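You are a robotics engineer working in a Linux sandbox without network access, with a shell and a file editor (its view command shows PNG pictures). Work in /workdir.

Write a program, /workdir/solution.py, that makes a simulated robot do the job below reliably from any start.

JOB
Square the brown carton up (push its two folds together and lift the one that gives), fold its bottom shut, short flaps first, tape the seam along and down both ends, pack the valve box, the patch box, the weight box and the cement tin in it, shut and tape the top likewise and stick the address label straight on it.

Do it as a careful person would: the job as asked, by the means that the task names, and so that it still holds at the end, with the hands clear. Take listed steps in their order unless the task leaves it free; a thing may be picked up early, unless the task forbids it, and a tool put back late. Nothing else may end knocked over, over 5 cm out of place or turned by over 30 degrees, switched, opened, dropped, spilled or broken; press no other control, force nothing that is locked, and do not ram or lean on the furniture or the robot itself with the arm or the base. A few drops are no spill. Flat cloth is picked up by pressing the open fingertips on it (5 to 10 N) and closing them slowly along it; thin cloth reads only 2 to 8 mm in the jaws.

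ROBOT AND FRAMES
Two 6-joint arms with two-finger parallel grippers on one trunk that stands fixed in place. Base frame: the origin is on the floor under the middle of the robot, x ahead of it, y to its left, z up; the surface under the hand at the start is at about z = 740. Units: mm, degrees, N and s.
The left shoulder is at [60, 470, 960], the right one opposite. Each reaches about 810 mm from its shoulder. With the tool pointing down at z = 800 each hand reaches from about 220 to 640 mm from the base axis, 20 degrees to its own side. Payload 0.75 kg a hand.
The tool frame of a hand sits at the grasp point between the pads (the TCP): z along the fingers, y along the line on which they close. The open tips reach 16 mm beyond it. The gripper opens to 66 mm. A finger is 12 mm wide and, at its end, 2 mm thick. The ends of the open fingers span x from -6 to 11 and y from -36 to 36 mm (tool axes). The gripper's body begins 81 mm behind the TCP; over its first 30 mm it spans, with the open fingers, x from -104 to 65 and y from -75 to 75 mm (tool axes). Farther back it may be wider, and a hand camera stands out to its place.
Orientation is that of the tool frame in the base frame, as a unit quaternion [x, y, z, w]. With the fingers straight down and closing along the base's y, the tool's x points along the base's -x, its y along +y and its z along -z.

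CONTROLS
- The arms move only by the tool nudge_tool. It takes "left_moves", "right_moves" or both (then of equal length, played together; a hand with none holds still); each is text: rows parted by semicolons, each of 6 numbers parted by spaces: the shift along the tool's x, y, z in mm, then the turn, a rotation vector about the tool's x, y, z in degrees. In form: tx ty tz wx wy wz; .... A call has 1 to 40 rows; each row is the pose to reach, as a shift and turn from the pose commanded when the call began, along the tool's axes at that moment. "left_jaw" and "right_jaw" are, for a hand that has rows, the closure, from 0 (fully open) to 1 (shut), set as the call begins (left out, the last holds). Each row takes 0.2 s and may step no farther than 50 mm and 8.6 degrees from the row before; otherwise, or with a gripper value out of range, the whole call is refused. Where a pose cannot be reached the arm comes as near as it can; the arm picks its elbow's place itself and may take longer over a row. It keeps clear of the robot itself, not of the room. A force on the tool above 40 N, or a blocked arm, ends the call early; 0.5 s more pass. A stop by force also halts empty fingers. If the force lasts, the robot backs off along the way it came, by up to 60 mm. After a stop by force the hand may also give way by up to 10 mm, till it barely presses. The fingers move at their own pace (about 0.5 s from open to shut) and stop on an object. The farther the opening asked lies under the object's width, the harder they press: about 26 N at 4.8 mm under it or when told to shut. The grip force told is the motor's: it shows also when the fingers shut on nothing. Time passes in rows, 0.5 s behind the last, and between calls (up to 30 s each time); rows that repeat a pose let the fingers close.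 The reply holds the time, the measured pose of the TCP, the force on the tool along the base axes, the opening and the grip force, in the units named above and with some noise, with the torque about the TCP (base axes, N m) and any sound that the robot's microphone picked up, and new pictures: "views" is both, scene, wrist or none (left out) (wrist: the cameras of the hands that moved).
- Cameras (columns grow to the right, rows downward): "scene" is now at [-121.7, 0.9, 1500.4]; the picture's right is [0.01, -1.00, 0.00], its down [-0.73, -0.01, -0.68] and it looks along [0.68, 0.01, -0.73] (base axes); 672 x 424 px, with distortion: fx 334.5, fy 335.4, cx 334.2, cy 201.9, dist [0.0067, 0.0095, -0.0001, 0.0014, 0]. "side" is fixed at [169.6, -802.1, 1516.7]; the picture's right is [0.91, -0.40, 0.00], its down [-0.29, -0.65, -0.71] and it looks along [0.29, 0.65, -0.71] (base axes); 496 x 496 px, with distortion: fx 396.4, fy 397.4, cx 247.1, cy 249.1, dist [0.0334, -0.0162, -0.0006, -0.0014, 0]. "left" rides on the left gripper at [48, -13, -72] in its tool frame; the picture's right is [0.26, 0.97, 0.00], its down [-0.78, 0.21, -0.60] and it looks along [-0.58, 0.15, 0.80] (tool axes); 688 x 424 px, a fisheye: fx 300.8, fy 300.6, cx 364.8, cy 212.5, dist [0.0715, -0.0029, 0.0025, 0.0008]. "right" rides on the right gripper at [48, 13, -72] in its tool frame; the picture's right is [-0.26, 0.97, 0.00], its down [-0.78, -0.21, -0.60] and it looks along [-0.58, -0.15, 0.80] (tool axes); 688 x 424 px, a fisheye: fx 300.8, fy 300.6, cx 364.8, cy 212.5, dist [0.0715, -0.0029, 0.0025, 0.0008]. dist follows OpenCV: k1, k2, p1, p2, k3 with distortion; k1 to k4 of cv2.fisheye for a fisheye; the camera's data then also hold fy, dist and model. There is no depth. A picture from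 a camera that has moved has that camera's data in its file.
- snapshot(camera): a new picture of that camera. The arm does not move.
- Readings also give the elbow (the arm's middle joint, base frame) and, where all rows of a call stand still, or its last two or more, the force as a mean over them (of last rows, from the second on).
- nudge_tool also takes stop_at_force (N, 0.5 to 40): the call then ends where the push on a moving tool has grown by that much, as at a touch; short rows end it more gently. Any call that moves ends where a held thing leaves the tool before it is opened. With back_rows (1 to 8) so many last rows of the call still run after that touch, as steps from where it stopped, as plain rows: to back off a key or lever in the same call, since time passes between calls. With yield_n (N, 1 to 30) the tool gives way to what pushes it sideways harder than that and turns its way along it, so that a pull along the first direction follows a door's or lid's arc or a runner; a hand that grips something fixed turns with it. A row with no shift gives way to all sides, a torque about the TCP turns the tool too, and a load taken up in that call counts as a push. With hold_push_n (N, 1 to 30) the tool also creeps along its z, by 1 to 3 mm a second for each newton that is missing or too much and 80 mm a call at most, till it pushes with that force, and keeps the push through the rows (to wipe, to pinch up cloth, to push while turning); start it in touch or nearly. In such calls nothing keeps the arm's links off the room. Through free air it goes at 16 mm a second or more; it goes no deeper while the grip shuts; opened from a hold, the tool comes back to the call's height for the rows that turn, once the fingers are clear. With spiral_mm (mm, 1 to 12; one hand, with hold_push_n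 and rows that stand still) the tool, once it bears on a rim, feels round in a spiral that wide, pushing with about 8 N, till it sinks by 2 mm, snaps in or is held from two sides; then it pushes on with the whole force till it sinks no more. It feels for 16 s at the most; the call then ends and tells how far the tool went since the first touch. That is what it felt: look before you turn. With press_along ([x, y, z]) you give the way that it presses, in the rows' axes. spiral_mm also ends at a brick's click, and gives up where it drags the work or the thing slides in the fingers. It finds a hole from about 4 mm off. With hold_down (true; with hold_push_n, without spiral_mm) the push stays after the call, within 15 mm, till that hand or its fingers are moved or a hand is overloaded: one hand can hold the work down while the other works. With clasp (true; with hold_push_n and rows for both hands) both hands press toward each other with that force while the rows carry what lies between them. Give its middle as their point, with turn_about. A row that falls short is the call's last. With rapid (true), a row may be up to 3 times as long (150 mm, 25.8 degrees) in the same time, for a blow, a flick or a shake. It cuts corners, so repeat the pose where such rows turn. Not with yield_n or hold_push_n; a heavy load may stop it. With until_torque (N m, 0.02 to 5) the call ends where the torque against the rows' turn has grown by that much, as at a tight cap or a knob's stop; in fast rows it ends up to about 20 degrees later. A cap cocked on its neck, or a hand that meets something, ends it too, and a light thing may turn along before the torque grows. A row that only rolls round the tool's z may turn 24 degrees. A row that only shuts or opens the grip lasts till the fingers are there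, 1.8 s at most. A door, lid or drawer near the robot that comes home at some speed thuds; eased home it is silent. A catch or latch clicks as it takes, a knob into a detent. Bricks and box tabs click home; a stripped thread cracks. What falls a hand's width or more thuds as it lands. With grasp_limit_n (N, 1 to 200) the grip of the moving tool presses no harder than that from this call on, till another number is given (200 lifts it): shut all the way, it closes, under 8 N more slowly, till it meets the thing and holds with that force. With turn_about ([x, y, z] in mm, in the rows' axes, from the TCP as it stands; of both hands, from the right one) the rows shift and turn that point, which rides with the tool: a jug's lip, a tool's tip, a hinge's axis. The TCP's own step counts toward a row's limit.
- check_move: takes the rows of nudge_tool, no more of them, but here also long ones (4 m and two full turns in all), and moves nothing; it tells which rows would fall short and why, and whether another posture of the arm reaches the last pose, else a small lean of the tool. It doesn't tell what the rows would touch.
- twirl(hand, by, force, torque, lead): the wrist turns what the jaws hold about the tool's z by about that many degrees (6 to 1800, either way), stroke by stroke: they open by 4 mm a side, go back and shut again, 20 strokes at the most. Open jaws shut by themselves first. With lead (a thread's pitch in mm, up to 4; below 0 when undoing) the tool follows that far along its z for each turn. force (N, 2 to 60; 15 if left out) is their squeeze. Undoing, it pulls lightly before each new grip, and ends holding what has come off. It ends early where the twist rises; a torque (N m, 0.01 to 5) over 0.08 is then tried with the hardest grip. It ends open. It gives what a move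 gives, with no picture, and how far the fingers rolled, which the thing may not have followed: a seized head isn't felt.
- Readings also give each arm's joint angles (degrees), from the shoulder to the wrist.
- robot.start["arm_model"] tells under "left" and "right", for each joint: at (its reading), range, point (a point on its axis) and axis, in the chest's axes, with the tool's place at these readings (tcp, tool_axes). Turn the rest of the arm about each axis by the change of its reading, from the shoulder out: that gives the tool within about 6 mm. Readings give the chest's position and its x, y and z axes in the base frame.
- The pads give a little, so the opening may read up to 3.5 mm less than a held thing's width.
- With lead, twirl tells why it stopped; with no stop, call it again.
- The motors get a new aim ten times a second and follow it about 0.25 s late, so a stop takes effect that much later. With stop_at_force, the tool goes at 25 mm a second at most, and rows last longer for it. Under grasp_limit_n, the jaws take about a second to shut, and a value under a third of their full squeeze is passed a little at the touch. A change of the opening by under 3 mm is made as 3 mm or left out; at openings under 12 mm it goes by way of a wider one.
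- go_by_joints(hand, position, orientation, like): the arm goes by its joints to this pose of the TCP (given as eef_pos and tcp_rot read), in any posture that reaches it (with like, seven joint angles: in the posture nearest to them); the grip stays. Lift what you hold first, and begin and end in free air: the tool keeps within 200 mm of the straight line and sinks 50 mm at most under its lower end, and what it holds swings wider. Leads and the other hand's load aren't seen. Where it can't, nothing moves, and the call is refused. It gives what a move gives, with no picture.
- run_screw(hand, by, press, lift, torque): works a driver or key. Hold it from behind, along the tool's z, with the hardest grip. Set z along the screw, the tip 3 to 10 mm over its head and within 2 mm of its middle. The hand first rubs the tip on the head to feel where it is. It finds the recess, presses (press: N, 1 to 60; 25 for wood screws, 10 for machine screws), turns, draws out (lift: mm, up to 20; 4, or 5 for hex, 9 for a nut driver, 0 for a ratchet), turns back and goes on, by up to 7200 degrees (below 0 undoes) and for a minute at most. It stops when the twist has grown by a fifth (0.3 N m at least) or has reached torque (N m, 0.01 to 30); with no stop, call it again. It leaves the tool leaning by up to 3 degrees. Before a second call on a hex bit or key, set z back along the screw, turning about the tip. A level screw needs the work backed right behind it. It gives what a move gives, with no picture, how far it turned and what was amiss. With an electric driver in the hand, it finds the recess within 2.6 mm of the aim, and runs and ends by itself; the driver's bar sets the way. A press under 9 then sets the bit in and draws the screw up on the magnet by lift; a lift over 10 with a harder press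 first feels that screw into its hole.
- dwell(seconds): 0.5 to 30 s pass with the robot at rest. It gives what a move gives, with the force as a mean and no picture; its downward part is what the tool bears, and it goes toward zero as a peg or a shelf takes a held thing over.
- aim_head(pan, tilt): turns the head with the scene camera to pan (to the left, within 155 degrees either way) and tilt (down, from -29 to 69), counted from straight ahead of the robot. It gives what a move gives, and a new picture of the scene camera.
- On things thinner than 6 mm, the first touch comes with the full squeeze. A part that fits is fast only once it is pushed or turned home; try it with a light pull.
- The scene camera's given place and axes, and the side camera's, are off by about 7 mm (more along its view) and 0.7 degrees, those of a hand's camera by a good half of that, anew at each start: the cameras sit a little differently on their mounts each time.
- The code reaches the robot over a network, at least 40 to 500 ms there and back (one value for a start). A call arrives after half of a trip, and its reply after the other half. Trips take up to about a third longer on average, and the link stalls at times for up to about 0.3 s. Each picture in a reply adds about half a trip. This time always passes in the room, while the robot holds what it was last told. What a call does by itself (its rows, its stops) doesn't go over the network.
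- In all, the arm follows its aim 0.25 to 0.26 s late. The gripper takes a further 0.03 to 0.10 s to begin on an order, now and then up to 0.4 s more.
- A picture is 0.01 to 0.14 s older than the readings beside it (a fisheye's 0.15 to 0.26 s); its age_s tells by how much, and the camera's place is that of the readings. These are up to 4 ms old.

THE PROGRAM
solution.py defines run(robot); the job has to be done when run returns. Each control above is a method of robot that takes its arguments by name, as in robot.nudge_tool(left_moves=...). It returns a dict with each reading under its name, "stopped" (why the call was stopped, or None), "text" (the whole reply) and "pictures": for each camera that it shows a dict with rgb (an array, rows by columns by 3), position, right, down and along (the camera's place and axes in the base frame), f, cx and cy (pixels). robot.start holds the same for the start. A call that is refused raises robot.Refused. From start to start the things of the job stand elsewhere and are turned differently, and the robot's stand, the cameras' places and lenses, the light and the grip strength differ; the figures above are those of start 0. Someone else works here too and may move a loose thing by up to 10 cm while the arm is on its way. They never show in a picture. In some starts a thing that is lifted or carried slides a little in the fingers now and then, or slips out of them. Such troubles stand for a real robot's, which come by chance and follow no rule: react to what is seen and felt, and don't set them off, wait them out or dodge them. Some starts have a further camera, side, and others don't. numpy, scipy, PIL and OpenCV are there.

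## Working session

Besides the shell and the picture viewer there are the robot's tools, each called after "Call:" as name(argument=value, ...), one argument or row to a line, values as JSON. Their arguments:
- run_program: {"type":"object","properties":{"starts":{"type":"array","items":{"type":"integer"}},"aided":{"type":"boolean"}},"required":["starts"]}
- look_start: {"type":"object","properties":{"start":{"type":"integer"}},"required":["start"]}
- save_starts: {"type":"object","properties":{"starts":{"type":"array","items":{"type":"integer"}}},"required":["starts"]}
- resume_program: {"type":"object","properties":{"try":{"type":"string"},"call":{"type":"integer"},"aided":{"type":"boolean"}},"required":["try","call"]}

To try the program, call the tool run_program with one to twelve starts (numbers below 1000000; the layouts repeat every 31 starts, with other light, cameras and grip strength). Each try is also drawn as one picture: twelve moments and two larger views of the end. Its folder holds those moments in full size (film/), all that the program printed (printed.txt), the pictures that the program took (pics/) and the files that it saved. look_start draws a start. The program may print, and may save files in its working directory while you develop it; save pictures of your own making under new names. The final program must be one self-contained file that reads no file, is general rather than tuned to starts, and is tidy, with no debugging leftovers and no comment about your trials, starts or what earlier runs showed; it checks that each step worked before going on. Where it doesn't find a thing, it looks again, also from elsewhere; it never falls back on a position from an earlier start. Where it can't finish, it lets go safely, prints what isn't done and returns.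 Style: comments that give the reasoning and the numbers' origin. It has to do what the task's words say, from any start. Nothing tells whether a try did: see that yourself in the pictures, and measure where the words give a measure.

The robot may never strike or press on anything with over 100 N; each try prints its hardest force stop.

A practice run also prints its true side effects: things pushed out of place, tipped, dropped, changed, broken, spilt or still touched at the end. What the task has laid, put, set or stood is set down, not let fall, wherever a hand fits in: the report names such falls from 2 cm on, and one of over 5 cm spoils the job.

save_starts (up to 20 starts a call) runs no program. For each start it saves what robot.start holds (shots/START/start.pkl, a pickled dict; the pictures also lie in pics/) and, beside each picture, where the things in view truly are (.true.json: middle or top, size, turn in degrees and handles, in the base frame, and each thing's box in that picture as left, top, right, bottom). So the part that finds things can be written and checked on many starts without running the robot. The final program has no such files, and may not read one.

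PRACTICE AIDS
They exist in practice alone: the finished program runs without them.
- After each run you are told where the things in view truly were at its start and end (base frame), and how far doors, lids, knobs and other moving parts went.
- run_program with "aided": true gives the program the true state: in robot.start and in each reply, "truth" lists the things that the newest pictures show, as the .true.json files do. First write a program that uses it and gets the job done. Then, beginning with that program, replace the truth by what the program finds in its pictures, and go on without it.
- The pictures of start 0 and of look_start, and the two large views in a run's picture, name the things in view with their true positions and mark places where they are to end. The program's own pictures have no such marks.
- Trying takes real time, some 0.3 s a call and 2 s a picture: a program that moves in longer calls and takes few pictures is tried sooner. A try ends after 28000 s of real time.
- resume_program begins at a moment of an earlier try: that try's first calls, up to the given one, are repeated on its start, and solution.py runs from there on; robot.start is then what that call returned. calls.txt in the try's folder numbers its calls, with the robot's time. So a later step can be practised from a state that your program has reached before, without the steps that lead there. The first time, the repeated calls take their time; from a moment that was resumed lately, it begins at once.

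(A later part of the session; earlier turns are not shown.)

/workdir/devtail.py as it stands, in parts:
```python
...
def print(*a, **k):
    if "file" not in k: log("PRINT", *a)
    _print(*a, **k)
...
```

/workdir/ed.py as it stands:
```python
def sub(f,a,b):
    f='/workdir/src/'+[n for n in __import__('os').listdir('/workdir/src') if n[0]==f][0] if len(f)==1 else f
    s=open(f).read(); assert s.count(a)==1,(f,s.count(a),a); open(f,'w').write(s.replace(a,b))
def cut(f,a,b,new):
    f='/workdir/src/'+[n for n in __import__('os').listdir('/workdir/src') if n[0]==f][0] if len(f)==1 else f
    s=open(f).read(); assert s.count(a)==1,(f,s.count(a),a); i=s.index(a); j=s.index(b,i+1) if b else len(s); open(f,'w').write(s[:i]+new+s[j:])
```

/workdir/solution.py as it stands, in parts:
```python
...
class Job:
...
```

```bash
cd /workdir && sed -n 1881,2250p solution.py
```

```text
            raise Trouble(f"the {waiting[0].name} can't be moved out of the way")

    # ------------------------------------------------------------ squaring up

    def slide_flat(self):
        """Presses on the flat carton and drags it to the chosen spot: the pads hold it better than the bench does."""
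        bot, around = self.bot, FIXED + tuple(SIZES)
        bot.clear_off(L)
        for drags in range(12):
            bot.clear_off(R)
            self.see_flat(bot.see(), (*self.flat[:2, 3], yaw_of(self.flat)), (110, 110), 24)
            far, turn = gap(self.flat, self.squaring_spot)
            if far < 25 + 5 * drags and turn < 6 + drags and self.squaring_margin(self.flat, around) > 8 - drags:
                return
            point, shift, frames = self.next_drag(self.flat, around)
            bot.travel(R, [on_flat(point, 60), on_flat(point, -7), on_flat(point + shift, -7)])
            bot.move({R: on_flat(point, 2)}, mm=12, jaws={R: 0})
            # 6 mm of give in the arm presses with about 14 N, and then the hand trails by 4 mm.
            bot.press({R: -3 * Z}, {R: 5})
            bot.shift({R: shift + 4 * unit(shift)}, mm=12, rest=1)
            bot.shift({R: 70 * Z}, mm=20)
            self.flat = frames[-1]
        raise Trouble("the flat carton won't slide")

    def pry_open(self):
        """Pushes the folds together and carries the right one up, till the walls stand. Returns the flat carton's frame."""
        bot, left, right = self.bot, self.bot.arm[L], self.bot.arm[R]
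        paths = squaring_paths(self.flat)
        for hand in (L, R):
            bot.travel(hand, paths[hand])
        bot.move({hand: shifted(paths[hand][1], 18 * Z) for hand in (L, R)}, jaws={L: OPEN, R: OPEN})
        bot.settle(L, R)
        # Both hands feel for the bench. The left stays pressed on it, as a stop. The right fold is 4 mm above it.
        bot.shift({L: -18 * Z, R: -18 * Z}, mm=6)
        bot.press({L: -2.5 * Z, R: -2 * Z}, {L: 5.5, R: 3})
        if max(at(arm.pose, TIP * Z)[2] for arm in (left, right)) > TABLE + 11:
            raise Trouble("a hand has come down on the flat carton")
        height = right.pose[2, 3] + 4
        bot.move({R: pose((*right.aim[:2, 3], height), right.aim[:3, :3])})
        bot.settle(R)
        # With less than about 24 N the carton tips up without opening.
        push = self.flat[:3, 1]
        for _ in range(16):
            bot.shift({R: 5 * push + np.clip(height - right.pose[2, 3], -2, 2) * Z}, mm=3)
            if right.lag(push) > 19 or right.force @ push < -28:
                break
        else:
            raise Trouble("the flat carton gives no hold")
        bot.shift({R: 45 * Z + 3 * push}, mm=5)
        flat = self.flat @ pose((0, at(inv(self.flat) @ left.pose, TIP * Z)[1], 0))
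        bot.move({R: [raising(flat, angle) for angle in (22, 30, 40, 48)]}, mm=6, deg=3)
        # The left hand leans back, out of the rising wall's way.
        bot.move({L: at_left_fold(flat, -3, 2, 50), R: raising(flat, 56)}, mm=5, deg=3)
        bot.send({R: [raising(flat, angle) for angle in range(58, 87, 2)]})
        bot.move({L: [shifted(left.aim, 40 * Z), shearing(flat @ pose(-120 * Y), 90)[L]]}, mm=10, deg=3)
        return flat

    def bend(self, base, start, end):
        """Bends the walls from the angle start to end, and holds them while the creases set."""
        bot, home, back = self.bot, lying_spot(self.flat), end < 90
        path = [shearing(blend(base, home, s), start + s * (end - start), 0, back) for s in np.linspace(0, 1, 20)]
        bot.move({hand: [step[hand] for step in path] for hand in (L, R)}, mm=10)
        bot.call("dwell", seconds=15)
        path = [shearing(home, angle, out, back) for angle, out in ((end, 0), ((end + 90) / 2, 3), (90, 10), (90, 40))]
        bot.move({hand: [step[hand] for step in path] + [shifted(path[-1][hand], 50 * Z)] for hand in (L, R)}, mm=10)

    def fit_lying(self, view, skews):
        home = lying_spot(self.flat)
        guesses = [(*at(home, (0, HALF_SHORT * sin(skew), 0))[:2], yaw_of(home), skew) for skew in skews]
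        return locate(view, lying_model, guesses, *(((90, 90), 30) if self.again else ((36, 60), 9)), (8, 8, 3, 8))

    def see_lying(self, skews):
        """Returns the frame under the lying carton, and by how much its walls lean."""
        self.bot.clear_off(L, R)
        x, support = self.fit_lying(self.bot.see(), skews)
        if support < 0.4:
            raise Trouble("the opened carton isn't seen")
        self.top = lying_frame(x)
        wide = 125 + abs(HALF_SHORT * sin(x[3]))
        self.room.solids["carton"] = [Solid(level(*x[:3]), (-140, -wide, 0), (140, wide, 180))]
        return level(*x[:3]) @ pose(-HALF_SHORT * sin(x[3]) * Y), x[3]

    def square_up(self):
        """The creases keep about 0.7 of a bend that is held, more or less by the card; so bend, look and bend again."""
        bot, end = self.bot, 126
        if not self.opened:
            self.slide_flat()
            self.flat, self.opened = self.pry_open(), True
            self.room.solids["carton"] = [Solid(lying_spot(self.flat), (-150, -150, 0), (150, 150, 180))]
            self.bend(self.flat @ pose(-120 * Y), 90, end)
        for _ in range(5):
            base, skew = self.see_lying((-30, -15, 0, 15))
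            # Friction in the creases holds the walls anywhere within some degrees; that is put right once it stands.
            if -5 < skew < 10:
                return
            end = min(140, max(end, 110) - 0.8 * skew) if skew < 0 else 75
            path = [shearing(base, 90 + skew, out, skew > 0) for out in (40, 0)]
            for hand in (L, R):
                bot.travel(hand, [shifted(path[0][hand], 50 * Z), path[0][hand], shearing(lying_spot(self.flat), end, 0, skew > 0)[hand]])
            bot.move({hand: [step[hand] for step in path] for hand in (L, R)}, mm=15, jaws={L: OPEN, R: OPEN})
            self.bend(base, 90 + skew, end)
        raise Trouble("the carton won't stay square")

    def stands(self):
        self.bot.clear_off(L, R)
        view = self.bot.see()
        standing, lying = self.fit_standing(view, self.taping_spot, [UPRIGHT], 2)[1], self.fit_lying(view, [0])[1]
        return standing > lying

    def stand_up(self):
        if not (self.again and self.stands()):
            if self.again:
                self.square_up()
            self.tip_up()
            if not self.stands():
                raise Trouble("the carton has fallen back")
        self.top = self.taping_spot
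        self.see_flaps(UPRIGHT, doubt=1)

    def pinch(self, hand):
        """The card reads over 2 mm in the jaws."""
        self.bot.grip({hand: 0}, grasp_limit_n=200)
        if self.bot.arm[hand].width < 1:
            raise Trouble("the flap isn't in the fingers")

    def tip_up(self):
        bot = self.bot
        path = standing_path(self.top, self.taping_spot)
        bot.grip({R: 44}, 1)
        bot.travel(R, path)
        bot.settle(R)
        bot.move({R: path[1]}, mm=15)
        self.pinch(R)
        bot.move({R: path[2:-1]}, mm=12, deg=4, rest=2)
        bot.grip({R: 30})
        bot.move({R: path[-1]}, mm=15)
        self.note_standing(self.taping_spot, FLAP)

    def note_standing(self, top, above):
        self.top = top
        self.room.solids["carton"] = [carton_solid(top, above)]

    def fit_standing(self, view, top, guesses, doubt):
        """guesses: for the upper flaps. The greater the doubt (0 to 2), the farther round top the carton is sought."""
        reach, turn = ((18, 6), (42, 15), (108, 30))[doubt]
        # Once it is taped, it stays square.
        skews = ((0,), (0, -12), (0, -15, -30))[doubt * (self.gun_home is None)]
        guesses = [(*top[:2, 3], yaw_of(top), skew, *flaps) for flaps in guesses for skew in skews]
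        return locate(view, standing_model(top[2, 3] - TABLE), guesses, (reach, reach), turn, (8, 8, 3, 3, 8, 8, 8, 8))

    def see_standing(self, *guesses, doubt=None):
        """Finds the standing carton again. Returns the angles of its upper flaps."""
        view = self.bot.see()
        x, support = self.fit_standing(view, self.top, guesses, 2 * bool(self.again) if doubt is None else doubt)
        if support < 0.4 and doubt != 2:
            return self.see_standing(*guesses, doubt=2)
        if support < 0.4:
            raise Trouble("the carton isn't seen standing")
        top = level(*x[:3], self.top[2, 3])
        self.skew, self.shut = x[3], looks_shut(view, top)
        flaps = vec(*SHUT) if self.shut else x[4:]
        self.note_standing(top, FLAP * cos(np.abs(flaps).min()))
        return flaps

    def see_flaps(self, *guesses, doubt=None):
        """As see_standing, with the hands clear. A carton that is off its place for folding and taping is put there;
        both arms reach across it, so there is little play to either side."""
        self.bot.clear_off(L, R)
        flaps = self.see_standing(*guesses or (UPRIGHT, *HALF_FOLDED, SHUT), doubt=doubt)
        if np.any(gap(self.top, self.taping_spot) > vec(30, 10)) or abs(self.top[1, 3] - self.taping_spot[1, 3]) > 17:
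            self.slide_to(self.taping_spot, flaps)
        return flaps

    # ------------------------------------------------------------ folding

    def fold_short(self):
        """Both short flaps at once, so that the pushes cancel; far past level and held there, as they spring back."""
        bot = self.bot
        if self.again:
            self.see_flaps()
        if self.top[2, 3] > TABLE + ON_BOTTOM + 1:
            self.true_up()
        arcs = {hand: [pushing_short(self.top, hand, angle) for angle in range(0, 121, 10)] for hand in (L, R)}
        for hand in (L, R):
            bot.travel(hand, [pushing_short(self.top, hand, 0, 40)] + arcs[hand])
        bot.grip({L: OPEN, R: OPEN}, 1)
        bot.settle(L, R)
        bot.move(arcs, mm=8)
        bot.call("dwell", seconds=10)
        bot.move({hand: [pushing_short(self.top, hand, angle, off) for angle, off in ((100, 4), (80, 6), (50, 15), (20, 50))]
                  for hand in (L, R)}, mm=15)
        bot.clear_off(L, R)
        if self.see_standing(HALF_FOLDED[0])[:2].min() < 45:
            raise Trouble("the short flaps don't stay folded")

    def fold_long(self, begun=False):
        """The short flaps have to be level, or the long ones jam on them: the right fingers wedge them down.
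        That is no longer needed once the far flap leans over them."""
        far = 0
        if begun or self.again:
            self.bot.back_off(L)
            flaps = self.see_flaps()
            # The head sees the far flap nearly edge-on; once both were folded, they have sprung back alike.
            # Past 40 degrees the lower of the open fingers would come too near the end wall.
            far = min(40, flaps[3] if flaps[3] > 25 else flaps[2] * (flaps[2] > 15))
            if not far and flaps[:2].min() < 45:
                self.fold_short()
        bot, top, right = self.bot, self.top, self.bot.arm[R]
        bot.travel(R, [wedging(top, 120), wedging(top, -33), straddling(top, 0, 60), straddling(top, 90, 60), straddling(top, 90, -45)])
        bot.travel(L, [pinching(top, far, -45)] + [pinching(top, angle) for angle in (far, 55, 80)])
        bot.grip({L: OPEN, R: OPEN}, 1)
        if not far:
            bot.move({R: wedging(top, 45)})
            bot.settle(L, R)
            bot.move({R: wedging(top, -16)}, mm=6)
            # A little give in the jaws keeps the flaps' edges from snapping past level.
            bot.grip({R: right.width - 2.5}, 2)
            bot.move({R: wedging(top, -33)}, mm=4)
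        bot.move({L: pinching(top, far)}, mm=15)
        self.pinch(L)
        bot.move({L: [pinching(top, angle) for angle in np.linspace(far, 55, 12)]})
        bot.grip({R: 10})
        bot.move({R: wedging(top, 110)}, mm=15)
        bot.move({L: [pinching(top, angle) for angle in range(60, 81, 5)]})
        # The near flap is pushed close to the left hand, which keeps the carton from sliding and turning.
        beside = straddling(top, 0, 60, 28)
        bot.move({R: [shifted(beside, 56 * Z), beside]}, mm=20, deg=8, jaws={R: OPEN})
        bot.move({R: [straddling(top, angle, 60) for angle in range(0, 81, 10)]}, mm=6)
        bot.call("dwell", seconds=5)
        bot.move({R: [straddling(top, 60, 60, 3), straddling(top, 40, 60, 14), straddling(top, 30, 60, 24), straddling(top, 30, -45, 24)]}, mm=15)
        bot.move({R: [straddling(top, angle, -45) for angle in (40, 50, 60, 68)]}, mm=6)
        bot.move({L: pinching(top, 66)}, deg=4)
        bot.grip({L: 22})
        bot.move({L: [pinching(top, 66, -18), shifted(pinching(top, 66, -30), 50 * Z)]}, mm=12)
        bot.move({R: [straddling(top, 80, -45), straddling(top, 90, -45), straddling(top, 90, -45, -10)]}, mm=5, rest=2)
        self.note_standing(top, 2)
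        self.hold_shut()
        bot.shift({R: 70 * Z}, mm=12)
        if not self.holding_shut():
            raise Trouble("the long flaps don't lie flat")

    def hold_shut(self):
        bot = self.bot
        bot.grip({L: OPEN}, 1)
        bot.travel(L, [holding_seam(self.top, 50), holding_seam(self.top, -55)])
        bot.settle(L)
        bot.move({L: holding_seam(self.top, -30)}, mm=8, rest=2)

    def holding_shut(self):
        """Whether the left fingertips are on the seam, no higher than flaps that lie flat would let them be."""
        if self.top is None:
            return False
        x, y, z = at(inv(self.top) @ self.bot.arm[L].pose, TIP * Z)
        return abs(x) < 20 and abs(y - 20) < 30 and -12 < z < 14

    # ------------------------------------------------------------ taping

    def see_gun(self, *views):
        """Looks for the gun lying as it should: in the given pictures, and then in the head's and the right hand's."""
        gun = next((gun for gun in map(find_gun, itertools.chain(views, self.bot.views(R, RIGHT_SPOTS[:2]))) if gun is not None), None)
        if gun is not None:
            self.note_gun(gun)
        return gun is not None

    def fetching_way(self, gun):
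        """Straight to its place if there are reach and room for that, and else part of the way."""
        def margin(path):
            return min(ease(R, path), self.room.clearance(hand_balls(R, path, 50), skip=("gun",)))

        hands = list(itertools.product((0, 20, -20), (1, -1)))
        whole = max((fetching(gun, self.gun_home, along, *hand, extra) for along in (-270, -252, -234) for hand in hands for extra in (0, 360)),
                    key=lambda path: min(8, margin(path)))
        return whole if margin(whole) > 2 else max((pulling(gun, self.gun_home, *hand) for hand in hands), key=margin)

    def gun_is_home(self, mm=30):
        """The jaws may turn it by up to 12 degrees."""
        return self.gun_home is None or np.all(gap(self.gun @ pose(GUN_CENTRE), self.gun_home @ pose(GUN_CENTRE)) < vec(mm, 20))

    def fetch_gun(self):
        """Makes sure that the gun lies where it belongs; it may have slipped out of the hand."""
        bot = self.bot
        for _ in range(4):
            gun = next((gun for gun in map(find_gun_anyhow, bot.views(R, RIGHT_SPOTS)) if gun is not None), None)
            if gun is None:
                break
            self.note_gun(gun)
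            if self.gun_is_home():
                return
            bot.travel(R, self.fetching_way(gun))
            bot.grip({R: 50}, 3)
            closer = find_gun_anyhow(bot.see(R))
            self.note_gun(gun if closer is None else closer)
            path = self.fetching_way(self.gun)
            bot.travel(R, path)
            bot.settle(R)
            bot.move({R: path[1]}, mm=12)
            del self.room.solids["gun"]
            bot.grip({R: 0}, 7, grasp_limit_n=200)
            if abs(bot.arm[R].width - 22) < 5:
                bot.move({R: path[2:]}, mm=12, deg=5)
            bot.grip({R: 50})
            bot.move({R: backed(bot.arm[R].aim, 90)}, mm=20)
        raise Trouble("the tape gun can't be put in its place")

    def see_held_gun(self):
        """The gun shifts in the jaws under load, so its place in them is taken anew before each stretch."""
        bot, arm = self.bot, self.bot.arm[R]
        bot.grip({R: 0}, 1)
        view, model, fits = bot.see(R), held_gun_model(arm.pose), []
        for along in (-196, -208, -184):
            guesses = grid((37, 43, 49, 55), [0], [along], (-20, -14, -8, -2), range(-8, 13, 4))
            fits += [fit_edges([view], model, guess, (4, 0.7, 5, 5, 5), (24, 12, 6, 3)) for guess in guesses]
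            x, support = max(fits, key=lambda f: f[1])
            if support > 0.72:
                break
        if support < 0.58:
            raise Trouble("the tape gun isn't seen in the hand")
        self.hold = x
        arm.carry(placed(inv(on_handle(*x)), GUN_BALLS))

    def take_gun(self):
        bot, arm = self.bot, self.bot.arm[R]
        if "gun" not in self.room.solids:
            self.fetch_gun()
        for _ in range(3):
            before = self.gun
            bot.travel(R, gun_path(before), 1)
            bot.grip({R: OPEN}, 2)
            if not self.see_gun(bot.see(R)):
                del self.room.solids["gun"]
                raise Trouble("the tape gun isn't seen")
            if gap(before, self.gun)[0] < 30:
                break
        # Its place is where it was first found, or where someone has put it since.
        if self.gun_home is None or not self.gun_is_home(42):
            self.gun_home = self.gun
        path = gun_path(self.gun)
        bot.travel(R, path[1:], 1)
        bot.settle(R)
        bot.move({R: path[2]}, mm=12)
        bot.settle(R)
        # A light grip lets the gun swing to its stop as it is lifted; only then is it gripped hard.
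        bot.grip({R: 0}, 7, grasp_limit_n=14)
        if abs(arm.width - 22) > 5:
            raise Trouble("the tape gun's handle isn't in the jaws")
        del self.room.solids["gun"]
        self.hold = vec(48, 0, -194, -9)
        arm.carry(placed(inv(on_handle(*self.hold)), GUN_BALLS))
        bot.move({R: path[3]}, mm=12, rest=2)
        bot.grip({R: 0}, grasp_limit_n=200)
        self.see_held_gun()

    def put_gun_back(self):
        bot, arm = self.bot, self.bot.arm[R]
        if arm.load is not None:
            if not self.holding_shut():
                bot.clear_off(L)
            with contextlib.suppress(Trouble):
                self.see_held_gun()
            path = laying_down(self.gun_home, self.hold)
            bot.travel(R, [shifted(path[0], 50 * Z)] + path, 1)
            bot.settle(R)
            for tool in path:
                bot.move({R: tool}, mm=8)
                if arm.lag(-Z) > 8:
                    break
            arm.load = None
            bot.grip({R: OPEN})
            bot.move({R: backed(arm.aim, 90)}, mm=20)
        if self.gun_home is not None:
```

```bash
cd /workdir && sed -n 2251,2620p solution.py
```

```text
            self.fetch_gun()

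    def roller(self):
        """Where the roller has got to on the carton."""
        return (inv(self.top) @ self.bot.arm[R].pose @ inv(on_handle(*self.hold)))[:3, 3]

    def roll(self, *stations, mm=8):
        """Takes the roller through stations (as for rolling). Tells whether tape was heard coming off."""
        bot, arm = self.bot, self.bot.arm[R]
        bot.heard.clear()
        bot.move({R: [rolling(self.top, *s) @ on_handle(*self.hold) for s in stations]}, mm=mm, deg=4)
        # As the handle twists in the jaws it pries them open, by 3 mm at some 15 degrees.
        if arm.width > arm.load_width + 3:
            raise Trouble("the tape gun has caught on something")
        return "rip" in bot.heard

    def grip_gives(self):
        return self.bot.arm[R].width > self.bot.arm[R].load_width + 0.5

    def overpressed(self, way):
        """The tape takes from 3 to 5 N on; at about twice that the carton slides. At the near end the joints'
        friction makes for 2 mm more of lag."""
        return self.bot.arm[R].lag(self.top[:3, :3] @ way) > 9 + 2 * (way[1] < 0) or self.grip_gives()

    def hover(self, *stations):
        self.roll(*stations, mm=16)
        self.bot.settle(R)
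        self.see_held_gun()

    def at_far_end(self, along, height):
        """The station there. The more squarely the gun points at a wall, the harder it can press before it twists in
        the jaws; but low on the upright carton its roll would come down on the bench."""
        return -along, height, np.interp(self.top[2, 3] + height - TABLE, (66, 84), (150, 153))

    def at_near_end(self, along, height):
        """Here the hand would come down on the robot's stand, and the arm is nearly stretched. The bank lifts the
        hand and keeps the handle's tail against the palm. Bank and swing may add up to 14 degrees; at 20 no tape takes."""
        for tilts in ((pitch, *tilt) for pitch in range(5, 20) for tilt in ((11, 8), (7, 12))):
            tools = [rolling(self.top, y, height, *tilts) @ on_handle(*self.hold) for y in (148, 125)]
            if ease(R, tools, 1) > 3 and all(ik(R, tool, self.bot.arm[R].q)[2] > BENT + 6 and self.bot.over_stand(R, tool) for tool in tools):
                break
        return along, height, *tilts

    def tape_wall(self, end, station, heights):
        """The tape takes in stretches of 20 mm. In each the roller presses harder step by step till that is heard,
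        and the left hand pushes back against it; it stops if the carton slides. The gun's weight makes the arm sag.
        Where the grip gives first, the stretch gets a second go."""
        along, sag, wall, finished = 140, 6, 131, set()
        self.hover(station(148, heights[0] + sag))
        self.bot.shift({L: 8 * end * self.top[:3, 1]})
        for height in (height for height in np.repeat(heights, 2) if height not in finished):
            if self.grip_gives():
                along = 140
                self.hover(station(148, height + sag))
            for _ in range(9):
                if self.roll(station(along, height + sag), mm=4):
                    wall = abs(self.roller()[1])
                    finished.add(height)
                    break
                if self.overpressed(-end * Y) or abs(self.roller()[1]) < wall - 5:
                    along += 2.5
                    break
                along, sag = along - 2.5, sag + np.clip(height - self.roller()[2], -2, 2)
            if not self.grip_gives():
                finished.add(height)

    def tape_along(self, height, stops):
        for along in stops:
            self.roll((along, height, 90))
            # It rolls freely with under 3 mm of lag.
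            if self.bot.arm[R].lag(self.top[:3, 1]) > 8:
                raise Trouble("the roller is caught")

    def see_far_end(self):
        """The right hand's picture of the shut carton, and the carton's frame in it. That is within 2 mm of where this
        hand will find it, while the head's may be 8 mm off."""
        top = self.top
        view = self.bot.look_from(R, [at(top, (aside_by, -250, 190)) for aside_by in (0, -50, -100, -150)], at(top, -100 * Y))
        if view is None:
            raise Trouble("the carton's far end is out of reach")
        x, support = max((fit_edges([view], shut_model(top), guess, (6, 6, 2, 3), (16, 8, 4, 2))
                          for guess in grid([0], (-8, 0, 8), [0], [2])), key=lambda f: f[1])
        return view, top @ level(*x) if support > 0.2 else top

    def hold_for_taping(self):
        if self.holding_shut():
            self.see_standing(SHUT, doubt=0)
        if not self.holding_shut():
            self.bot.back_off(L)
            self.see_flaps(SHUT, HALF_FOLDED[2])
            if self.shut:
                self.hold_shut()
            else:
                self.fold_long(begun=True)
        self.bot.move({L: holding_seam(self.top, -55)}, mm=8)

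    def lay_tape(self):
        bot = self.bot
        if self.again:
            self.put_gun_back()
        bot.clear_off(R)
        self.hold_for_taping()
        top = self.top = at_level(self.see_far_end()[1], self.top[2, 3] - TABLE)
        self.take_gun()
        route = [(-200, 20, 135), (-150, -38, 153), (-113, 35, 90), (110, 0, 90), (148, -6, 19, 7, 12), (160, 110, 70)]
        bot.travel(R, [rolling(top, *s) @ on_handle(*self.hold) for s in route], 1)
        self.see_held_gun()
        self.tape_wall(-1, self.at_far_end, TAPE_HEIGHTS[::-1])
        self.hover((-150, 5, 150), (-140, 38, 115), (-113, 35, 90))
        for height in range(14, -10, -2):
            if self.roll((-113, height, 90), mm=4) or self.overpressed(-Z):
                break
        height -= 4
        self.tape_along(height, (-113, -95, -35))
        # The roller holds the flaps while the left hand changes over.
        bot.shift({L: 110 * Z}, mm=15)
        bot.grip({L: 0}, 1)
        bot.travel(L, [holding_aside(top, 50), holding_aside(top, -40)])
        bot.move({L: holding_aside(top, -40)}, mm=8)
        self.tape_along(height, (35, 110))
        self.roll((120, 30, 85), (146, 20, 55), mm=12)
        self.tape_wall(1, self.at_near_end, TAPE_HEIGHTS)
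        # Drawn away from the carton, the tape parts at the blade.
        self.roll((146, -24, 22), (158, 0, 50), (160, 110, 70), mm=12)
        bot.shift({L: 100 * Z}, mm=15)

    def tape_is_whole(self):
        """The head sees the top and the near end; the right hand looks at the far end, and at the top once more."""
        bot = self.bot
        bot.clear_off(L, R)
        self.see_standing(SHUT, HALF_FOLDED[2])
        if not self.shut:
            return False
        spots = np.vstack([grid([0], np.linspace(-110, 110, 12), [2]), grid([0], (125, -125), (-12, -31))])
        marks = np.array([tape_marks(view, top, spots) for view, top in ((bot.see(), self.top), self.see_far_end())])
        return marks.max(0)[:12].min() > 0.04 and marks.max(0)[12:].min() > 0.2

    def finish_taping(self):
        """A gap in the tape gets a second strip over it."""
        for strips in range(3):
            self.put_gun_back()
            if self.tape_is_whole():
                return
            if strips < 2:
                self.lay_tape()
        raise Trouble("the tape has a gap")

    # ------------------------------------------------------------ moving the carton

    def clasp(self, hands, steps, jaws):
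        """Takes the carton between the hands and through some steps. hands(*step, mm off the walls) gives their poses."""
        bot, way = self.bot, steps[0][0][:3, 1]

        def poses(some, out):
            return {hand: [hands(*step, out)[hand] for step in some] for hand in (L, R)}

        bot.grip(jaws, 1)
        for hand, beside in poses(steps, 18).items():
            bot.travel(hand, [shifted(beside[0], 70 * Z)] + beside + poses(steps[-1:], -10)[hand])
        bot.move(poses(steps[:1], 18), mm=20)
        bot.settle(L, R)
        # 13 mm of give between the two arms clasps with about 10 N. With the joints' friction on top of it,
        # much more would read as a force stop; so the clasp is also eased for the last step.
        for out in range(-3, -22, -2):
            bot.move(poses(steps[:1], out), mm=6, rest=1)
            give = sum(arm.lag(MIRROR[hand] * way) for hand, arm in bot.arm.items())
            if give > 8:
                break
        else:
            raise Trouble("the carton isn't between the hands")
        out -= (13 - give) / 2
        held = poses(steps[:-1], out)
        bot.move({hand: held[hand] + poses(steps[-1:], out + 1.5)[hand] for hand in (L, R)}, mm=10, deg=5, rest=1)
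        bot.move(poses(steps[-1:], 18), mm=5)
        bot.shift({L: 70 * Z, R: 70 * Z}, mm=12)

    def true_up(self):
        """The standing carton may have sheared, and its flaps would then jam. It is held for 5 s some way past square."""
        for k in range(5):
            if abs(self.skew) < 5 + k / 2:
                return
            past = np.clip(-(0.3 + 0.2 * k) * self.skew, -15, 15)
            axis = at_level(self.top, ON_FLAPS - 24)
            self.clasp(truing, [(axis, twist, askew_for_reach(axis)) for twist in [self.skew] + [past] * 25 + [0]], {L: OPEN, R: 0})
            self.see_flaps()
        raise Trouble("the carton won't stand square")

    def slide_to(self, spot, flaps):
        """Slides the standing carton over the bench."""
        height = self.top[2, 3] - TABLE
        goal = at_level(spot, height)
        for slides in range(5):
            self.bot.clear_off(L, R)
            self.see_standing(flaps, doubt=1)
            far, turn = gap(self.top, goal)
            if far < 14 + 5 * slides and turn < 4 + slides:
                return
            route = sliding(self.top, goal) if far > (19 if slides else 50) else [self.top, goal]
            # Hands that come askew turn the carton as they clasp it.
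            route = [axis @ askew_for_reach(axis) for axis in (at_level(frame, height - 24) for frame in route)]
            self.clasp(shoving, [(axis,) for axis in chain(route, 40, 10)], {L: 0, R: OPEN})
            self.note_standing(goal, FLAP * cos(flaps[0]))
        raise Trouble("the carton won't slide to its place")

    def see_roll(self):
        """By how many degrees the taped carton is still to be turned over."""
        self.bot.clear_off(L, R)
        view, down, up = self.bot.see(), at_level(self.top, ON_FLAPS), at_level(self.top, ON_BOTTOM)
        fits = {180: self.fit_standing(view, down, [SHUT], 2), 0: self.fit_standing(view, up, [UPRIGHT], 2),
                90: locate(view, half_turned_model, [(*up[:2, 3], yaw_of(up))], (108, 108), 30, (8, 8, 3))}
        # Both ways up have much the same outline, so the light on the upper end has a say.
        even = looks_shut(view, level(*fits[0][0][:3], down[2, 3]))
        roll = max(fits, key=lambda roll: fits[roll][1] - 0.08 * (roll == (0 if even else 180)))
        self.note_standing(level(*fits[roll][0][:3], (down if roll else up)[2, 3]) @ pose(24 * X * (roll == 90)), FLAP * (roll == 0))
        return roll

    def turn_over(self):
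        roll = self.see_roll() if self.again else 180
        if roll == 180:
            self.slide_to(self.packing_spot, SHUT)
        if roll:
            # With the tips far apart, only one of them would bear if the hand is a degree askew.
            self.clasp(turning, turning_steps(self.top, roll), {L: 0, R: 26})
            if self.see_roll():
                raise Trouble("the carton hasn't turned over")

    # ------------------------------------------------------------ packing

    def pack(self, name):
        bot = self.bot
        if name not in self.goods:
            return
        self.slide_to(self.packing_spot, UPRIGHT)
        # A good that has slipped or been moved may first need a better place, and the carton out of the way for that.
        if not self.packing(self.goods[name], self.top):
            if not self.parking(self.goods[name], self.top):
                self.slide_back()
            self.set_down(self.take(name, lambda good: self.parking(good, self.top)))
            self.slide_to(self.packing_spot, UPRIGHT)
        path = self.take(name, lambda good: self.packing(good, self.top))
        bot.travel(L, path)
        bot.settle(L)
        # The hand has 15 mm to spare between the long flaps. If it lands on the edge of one, it tries to either side.
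        for inward in (0, 9, -9):
            above, tool = (shifted(p, -inward * np.sign(SLOTS[name][0]) * self.top[:3, 0]) for p in path[1:])
            bot.move({L: [above, shifted(tool, 25 * Z)]}, mm=14)
            if bot.arm[L].lag(-Z) < 8:
                break
        else:
            raise Trouble("the hand doesn't fit between the flaps")
        bot.settle(L)
        bot.move({L: shifted(tool, -2 * Z)}, mm=6, rest=1)
        self.release()
        bot.move({L: [above, path[0]]}, mm=16)
        self.see_good(name)
        if name in self.goods:
            raise Trouble(f"the {name} isn't in the carton")

    def slide_back(self):
        """The flaps are lower now, so the hand that folds them needs more room from the robot's own stand."""
        self.taping_spot = at_level(shifted(self.taping_spot, max(0, 400 - self.taping_spot[0, 3]) * X), ON_BOTTOM)
        self.slide_to(self.taping_spot, UPRIGHT)

    # ------------------------------------------------------------ the label

    def see_label(self):
        label = find_label(self.bot.see(), FEEDER_TOP, LABEL_WHITE, 0, lambda p: p[0] > 400 and on_bench(p))
        if label is None:
            raise Trouble("the label isn't seen on its feeder")
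        self.label, self.room.solids["feeder"] = label, feeder_solids(label)

    def take_label(self):
        """The fingers come askew by the twist; without it, the wrist would be straight over the carton."""
        bot = self.bot

        def margin(choice):
            path = peeling(self.label, *choice)
            return min(self.room.clearance(hand_balls(L, path[:3], 26), skip=("feeder",)), ease(L, path), ease(L, sticking(self.top, choice[1])))

        for _ in range(3):
            bot.clear_off(L)
            self.see_label()
            choice = max(itertools.product((20, 30), (-38, -30, -22, 0, 15, 22)), key=margin)
            bot.travel(L, peeling(self.label, *choice))
            bot.grip({L: 26}, 3)
            x, support = fit_edges([bot.see(L)], label_model(FEEDER_TOP), (*self.label[:2, 3], yaw_of(self.label)), (4, 4, 2), (14, 8, 4))
            if support > 0.3:
                break
        path = peeling(level(*x, FEEDER_TOP) if support > 0.3 else self.label, *choice)
        for tool in path[1:3]:
            bot.move({L: tool}, mm=10)
            bot.settle(L)
        bot.grip({L: 0}, 6, grasp_limit_n=200)
        bot.move({L: path[3:]}, mm=6)
        bot.arm[L].carry(points_as_balls([(0, 0, 60)], 10))
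        self.twist = choice[1]

    def see_held_label(self):
        """The label's turn and shift in the left fingers, as the right hand's camera sees it hanging."""
        bot, top = self.bot, self.top
        bot.grip({R: OPEN}, 1)
        bot.travel(L, sticking(top, self.twist))
        for along, height in ((125, 85), (140, 70), (110, 100)):
            bot.travel(R, [dabbing(top, along, height), dabbing(top, 45, 0), dabbing(top, -50, 0)])
            bot.settle(L, R)
            bot.grip({L: 0}, 1)
            view, pinch = bot.see(R), bot.arm[L].pose @ inv(on_label(0, self.twist)) @ pose((15 - LABEL_HALF[0]) * X)
            x, support = max((fit_edges([view], held_label_model(pinch), guess, (6, 6, 8, 6), (24, 12, 6, 3))
                              for guess in grid((-6, 6), [0], (-12, 0, 12), (10, 17))), key=lambda f: f[1])
            if support > 0.45:
                return x[2], x[1]
        # If it is still on its feeder, the fingers have missed it.
        bot.clear_off(R, L)
        self.see_label()
        bot.arm[L].load = None
        raise Trouble("the label isn't in the fingers")

    def stick_label(self):
        bot = self.bot
        if self.label is None:
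            return
        if bot.arm[L].load is None:
            bot.clear_off(L, R)
            self.see_standing(SHUT)
            self.take_label()
        top = self.top
        turn, across = self.see_held_label()
        path = sticking(top, self.twist - turn, -across)
        bot.grip({R: 46}, 1)
        bot.move({L: path[0]})
        bot.settle(L)
        self.label = bot.arm[L].load = None
        bot.move({L: path[1:]}, mm=5)
        # The right hand presses the label down, and holds it while the left finger is drawn off the glue.
        # It dabs with about 10 N, as a wipe would drag the carton along.
        dabs = [[dabbing(top, along, height) for height in (12, -6, -6, 12)] for along in range(50, -51, -10)]
        bot.move({R: sum(dabs[:5], []) + dabs[5][:3]}, mm=9)
        bot.move({L: shifted(path[-1], 5 * Z)}, jaws={L: 14}, rest=3)
        bot.move({L: [shifted(path[-1], top[:3, :3] @ d) for d in ((0, 35, 7), (0, 65, 90))]}, mm=8)
        bot.move({R: dabs[5][3:] + sum(dabs[6:], []) + [dabbing(top, -50, 70)]}, mm=9)

    def check_label(self):
        bot = self.bot
        bot.clear_off(L, R)
        self.see_standing(SHUT)
        place = label_place(self.top)
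        label = find_label(bot.see(), place[2, 3], LABEL_SHEET, yaw_of(place), lambda p: norm((p - place[:3, 3])[:2]) < 60)
        if label is None:
            raise Trouble("the label isn't seen on the carton")
        if abs(wrap(yaw_of(label) - yaw_of(place), 180)) > 8:
            raise Trouble("the label is askew")


def run(robot):
    job = Job(robot)
    steps = job.steps()
    for k, (_, step) in enumerate(steps):
        try:
            job.attempt(step)
        except Exception as trouble:
            job.let_go()
            print(f"Stopped, as {trouble}. Not done: {'; '.join(words for words, _ in steps[k:])}.")
            return
    print("Done: the carton is packed, taped and labelled.")
```

```bash
cd /workdir && cat build.py && grep -n "as trouble" -A4 src/g_job.py && head -20 src/a_geometry.py
```

```text
# build.py final | build.py dev [stop=K] [from=RUN[_start]:STAGE] [exp=file] [letgo=1]
import sys,glob,pickle,base64,zlib,re
src=''.join(open(f).read() for f in sorted(glob.glob('/workdir/src/*.py')))
opt=dict(a.split('=') for a in sys.argv[2:])
if sys.argv[1]=='final':
    # lines that end in "# dev" are logging for development only
    src=''.join(l for l in src.splitlines(True) if not l.rstrip().endswith('# dev'))
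else:
    res=None
    if 'from' in opt:
        r,k=opt['from'].split(':'); d=glob.glob('/workdir/runs/%s*'%r); assert len(d)==1,d
        b=open('%s/stage%02d.pkl'%(d[0],int(k)),'rb').read(); res=base64.b64encode(zlib.compress(b))
        print('resume try',d[0].split('/')[-1],'call',pickle.loads(b)[1])
    src+=open('/workdir/devtail.py').read()+'RESUME = %r\nSTOP = %s\nLETGO = %s\nTRIES = %s\nLATER = %s\n'%(res,opt.get('stop',99),opt.get('letgo',0),opt.get('tries',4),opt.get('call',0))
    if 'exp' in opt: src+=open(opt['exp']).read()
open('/workdir/solution.py','w').write(src); compile(src,'solution.py','exec'); print(len(src.splitlines()),'lines')
52:            except Trouble as trouble:
53-                print("again:", trouble, [(f.name, f.lineno) for f in traceback.extract_tb(trouble.__traceback__)][1:4])  # dev
54-                if k == count - 1:
55-                    raise
56-
import contextlib
import functools
import heapq
import itertools
import math
import re

import cv2
import numpy as np
from scipy import ndimage
from scipy.optimize import least_squares
from scipy.spatial.transform import Rotation

L, R = "left", "right"
X, Y, Z = np.eye(3)
TABLE = 740.0


class Trouble(Exception):
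    """A step did not do what it should."""
```

```bash
cd /workdir && python3 - <<'E'
from ed import *
sub('g','''                if k == count - 1:
                    raise

''','''                if k == count - 1:
                    raise
                print(f"Trying again, as {trouble}.")

''')
sub('a','import contextlib\n','''"""Squares up, tapes, packs and labels a carton with two soft arms and no force sensor.

The arms and cameras are first calibrated against each other. Things are found by fitting models of them to the
pictures. Touch is felt as the distance by which a hand trails its aim. Job.steps lists the work; each step
checks what it has done, and after trouble it is begun again from how things then are.
"""
import contextlib
''')
E
python3 build.py final && python3 lint.py; head -12 solution.py; grep -n "print(" solution.py
```

```text
2621 lines
"""Squares up, tapes, packs and labels a carton with two soft arms and no force sensor.

The arms and cameras are first calibrated against each other. Things are found by fitting models of them to the
pictures. Touch is felt as the distance by which a hand trails its aim. Job.steps lists the work; each step
checks what it has done, and after trouble it is begun again from how things then are.
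"""
import contextlib
import functools
import heapq
import itertools
import math
import re
1632:                print(f"Trying again, as {trouble}.")
2619:            print(f"Stopped, as {trouble}. Not done: {'; '.join(words for words, _ in steps[k:])}.")
2621:    print("Done: the carton is packed, taped and labelled.")
```

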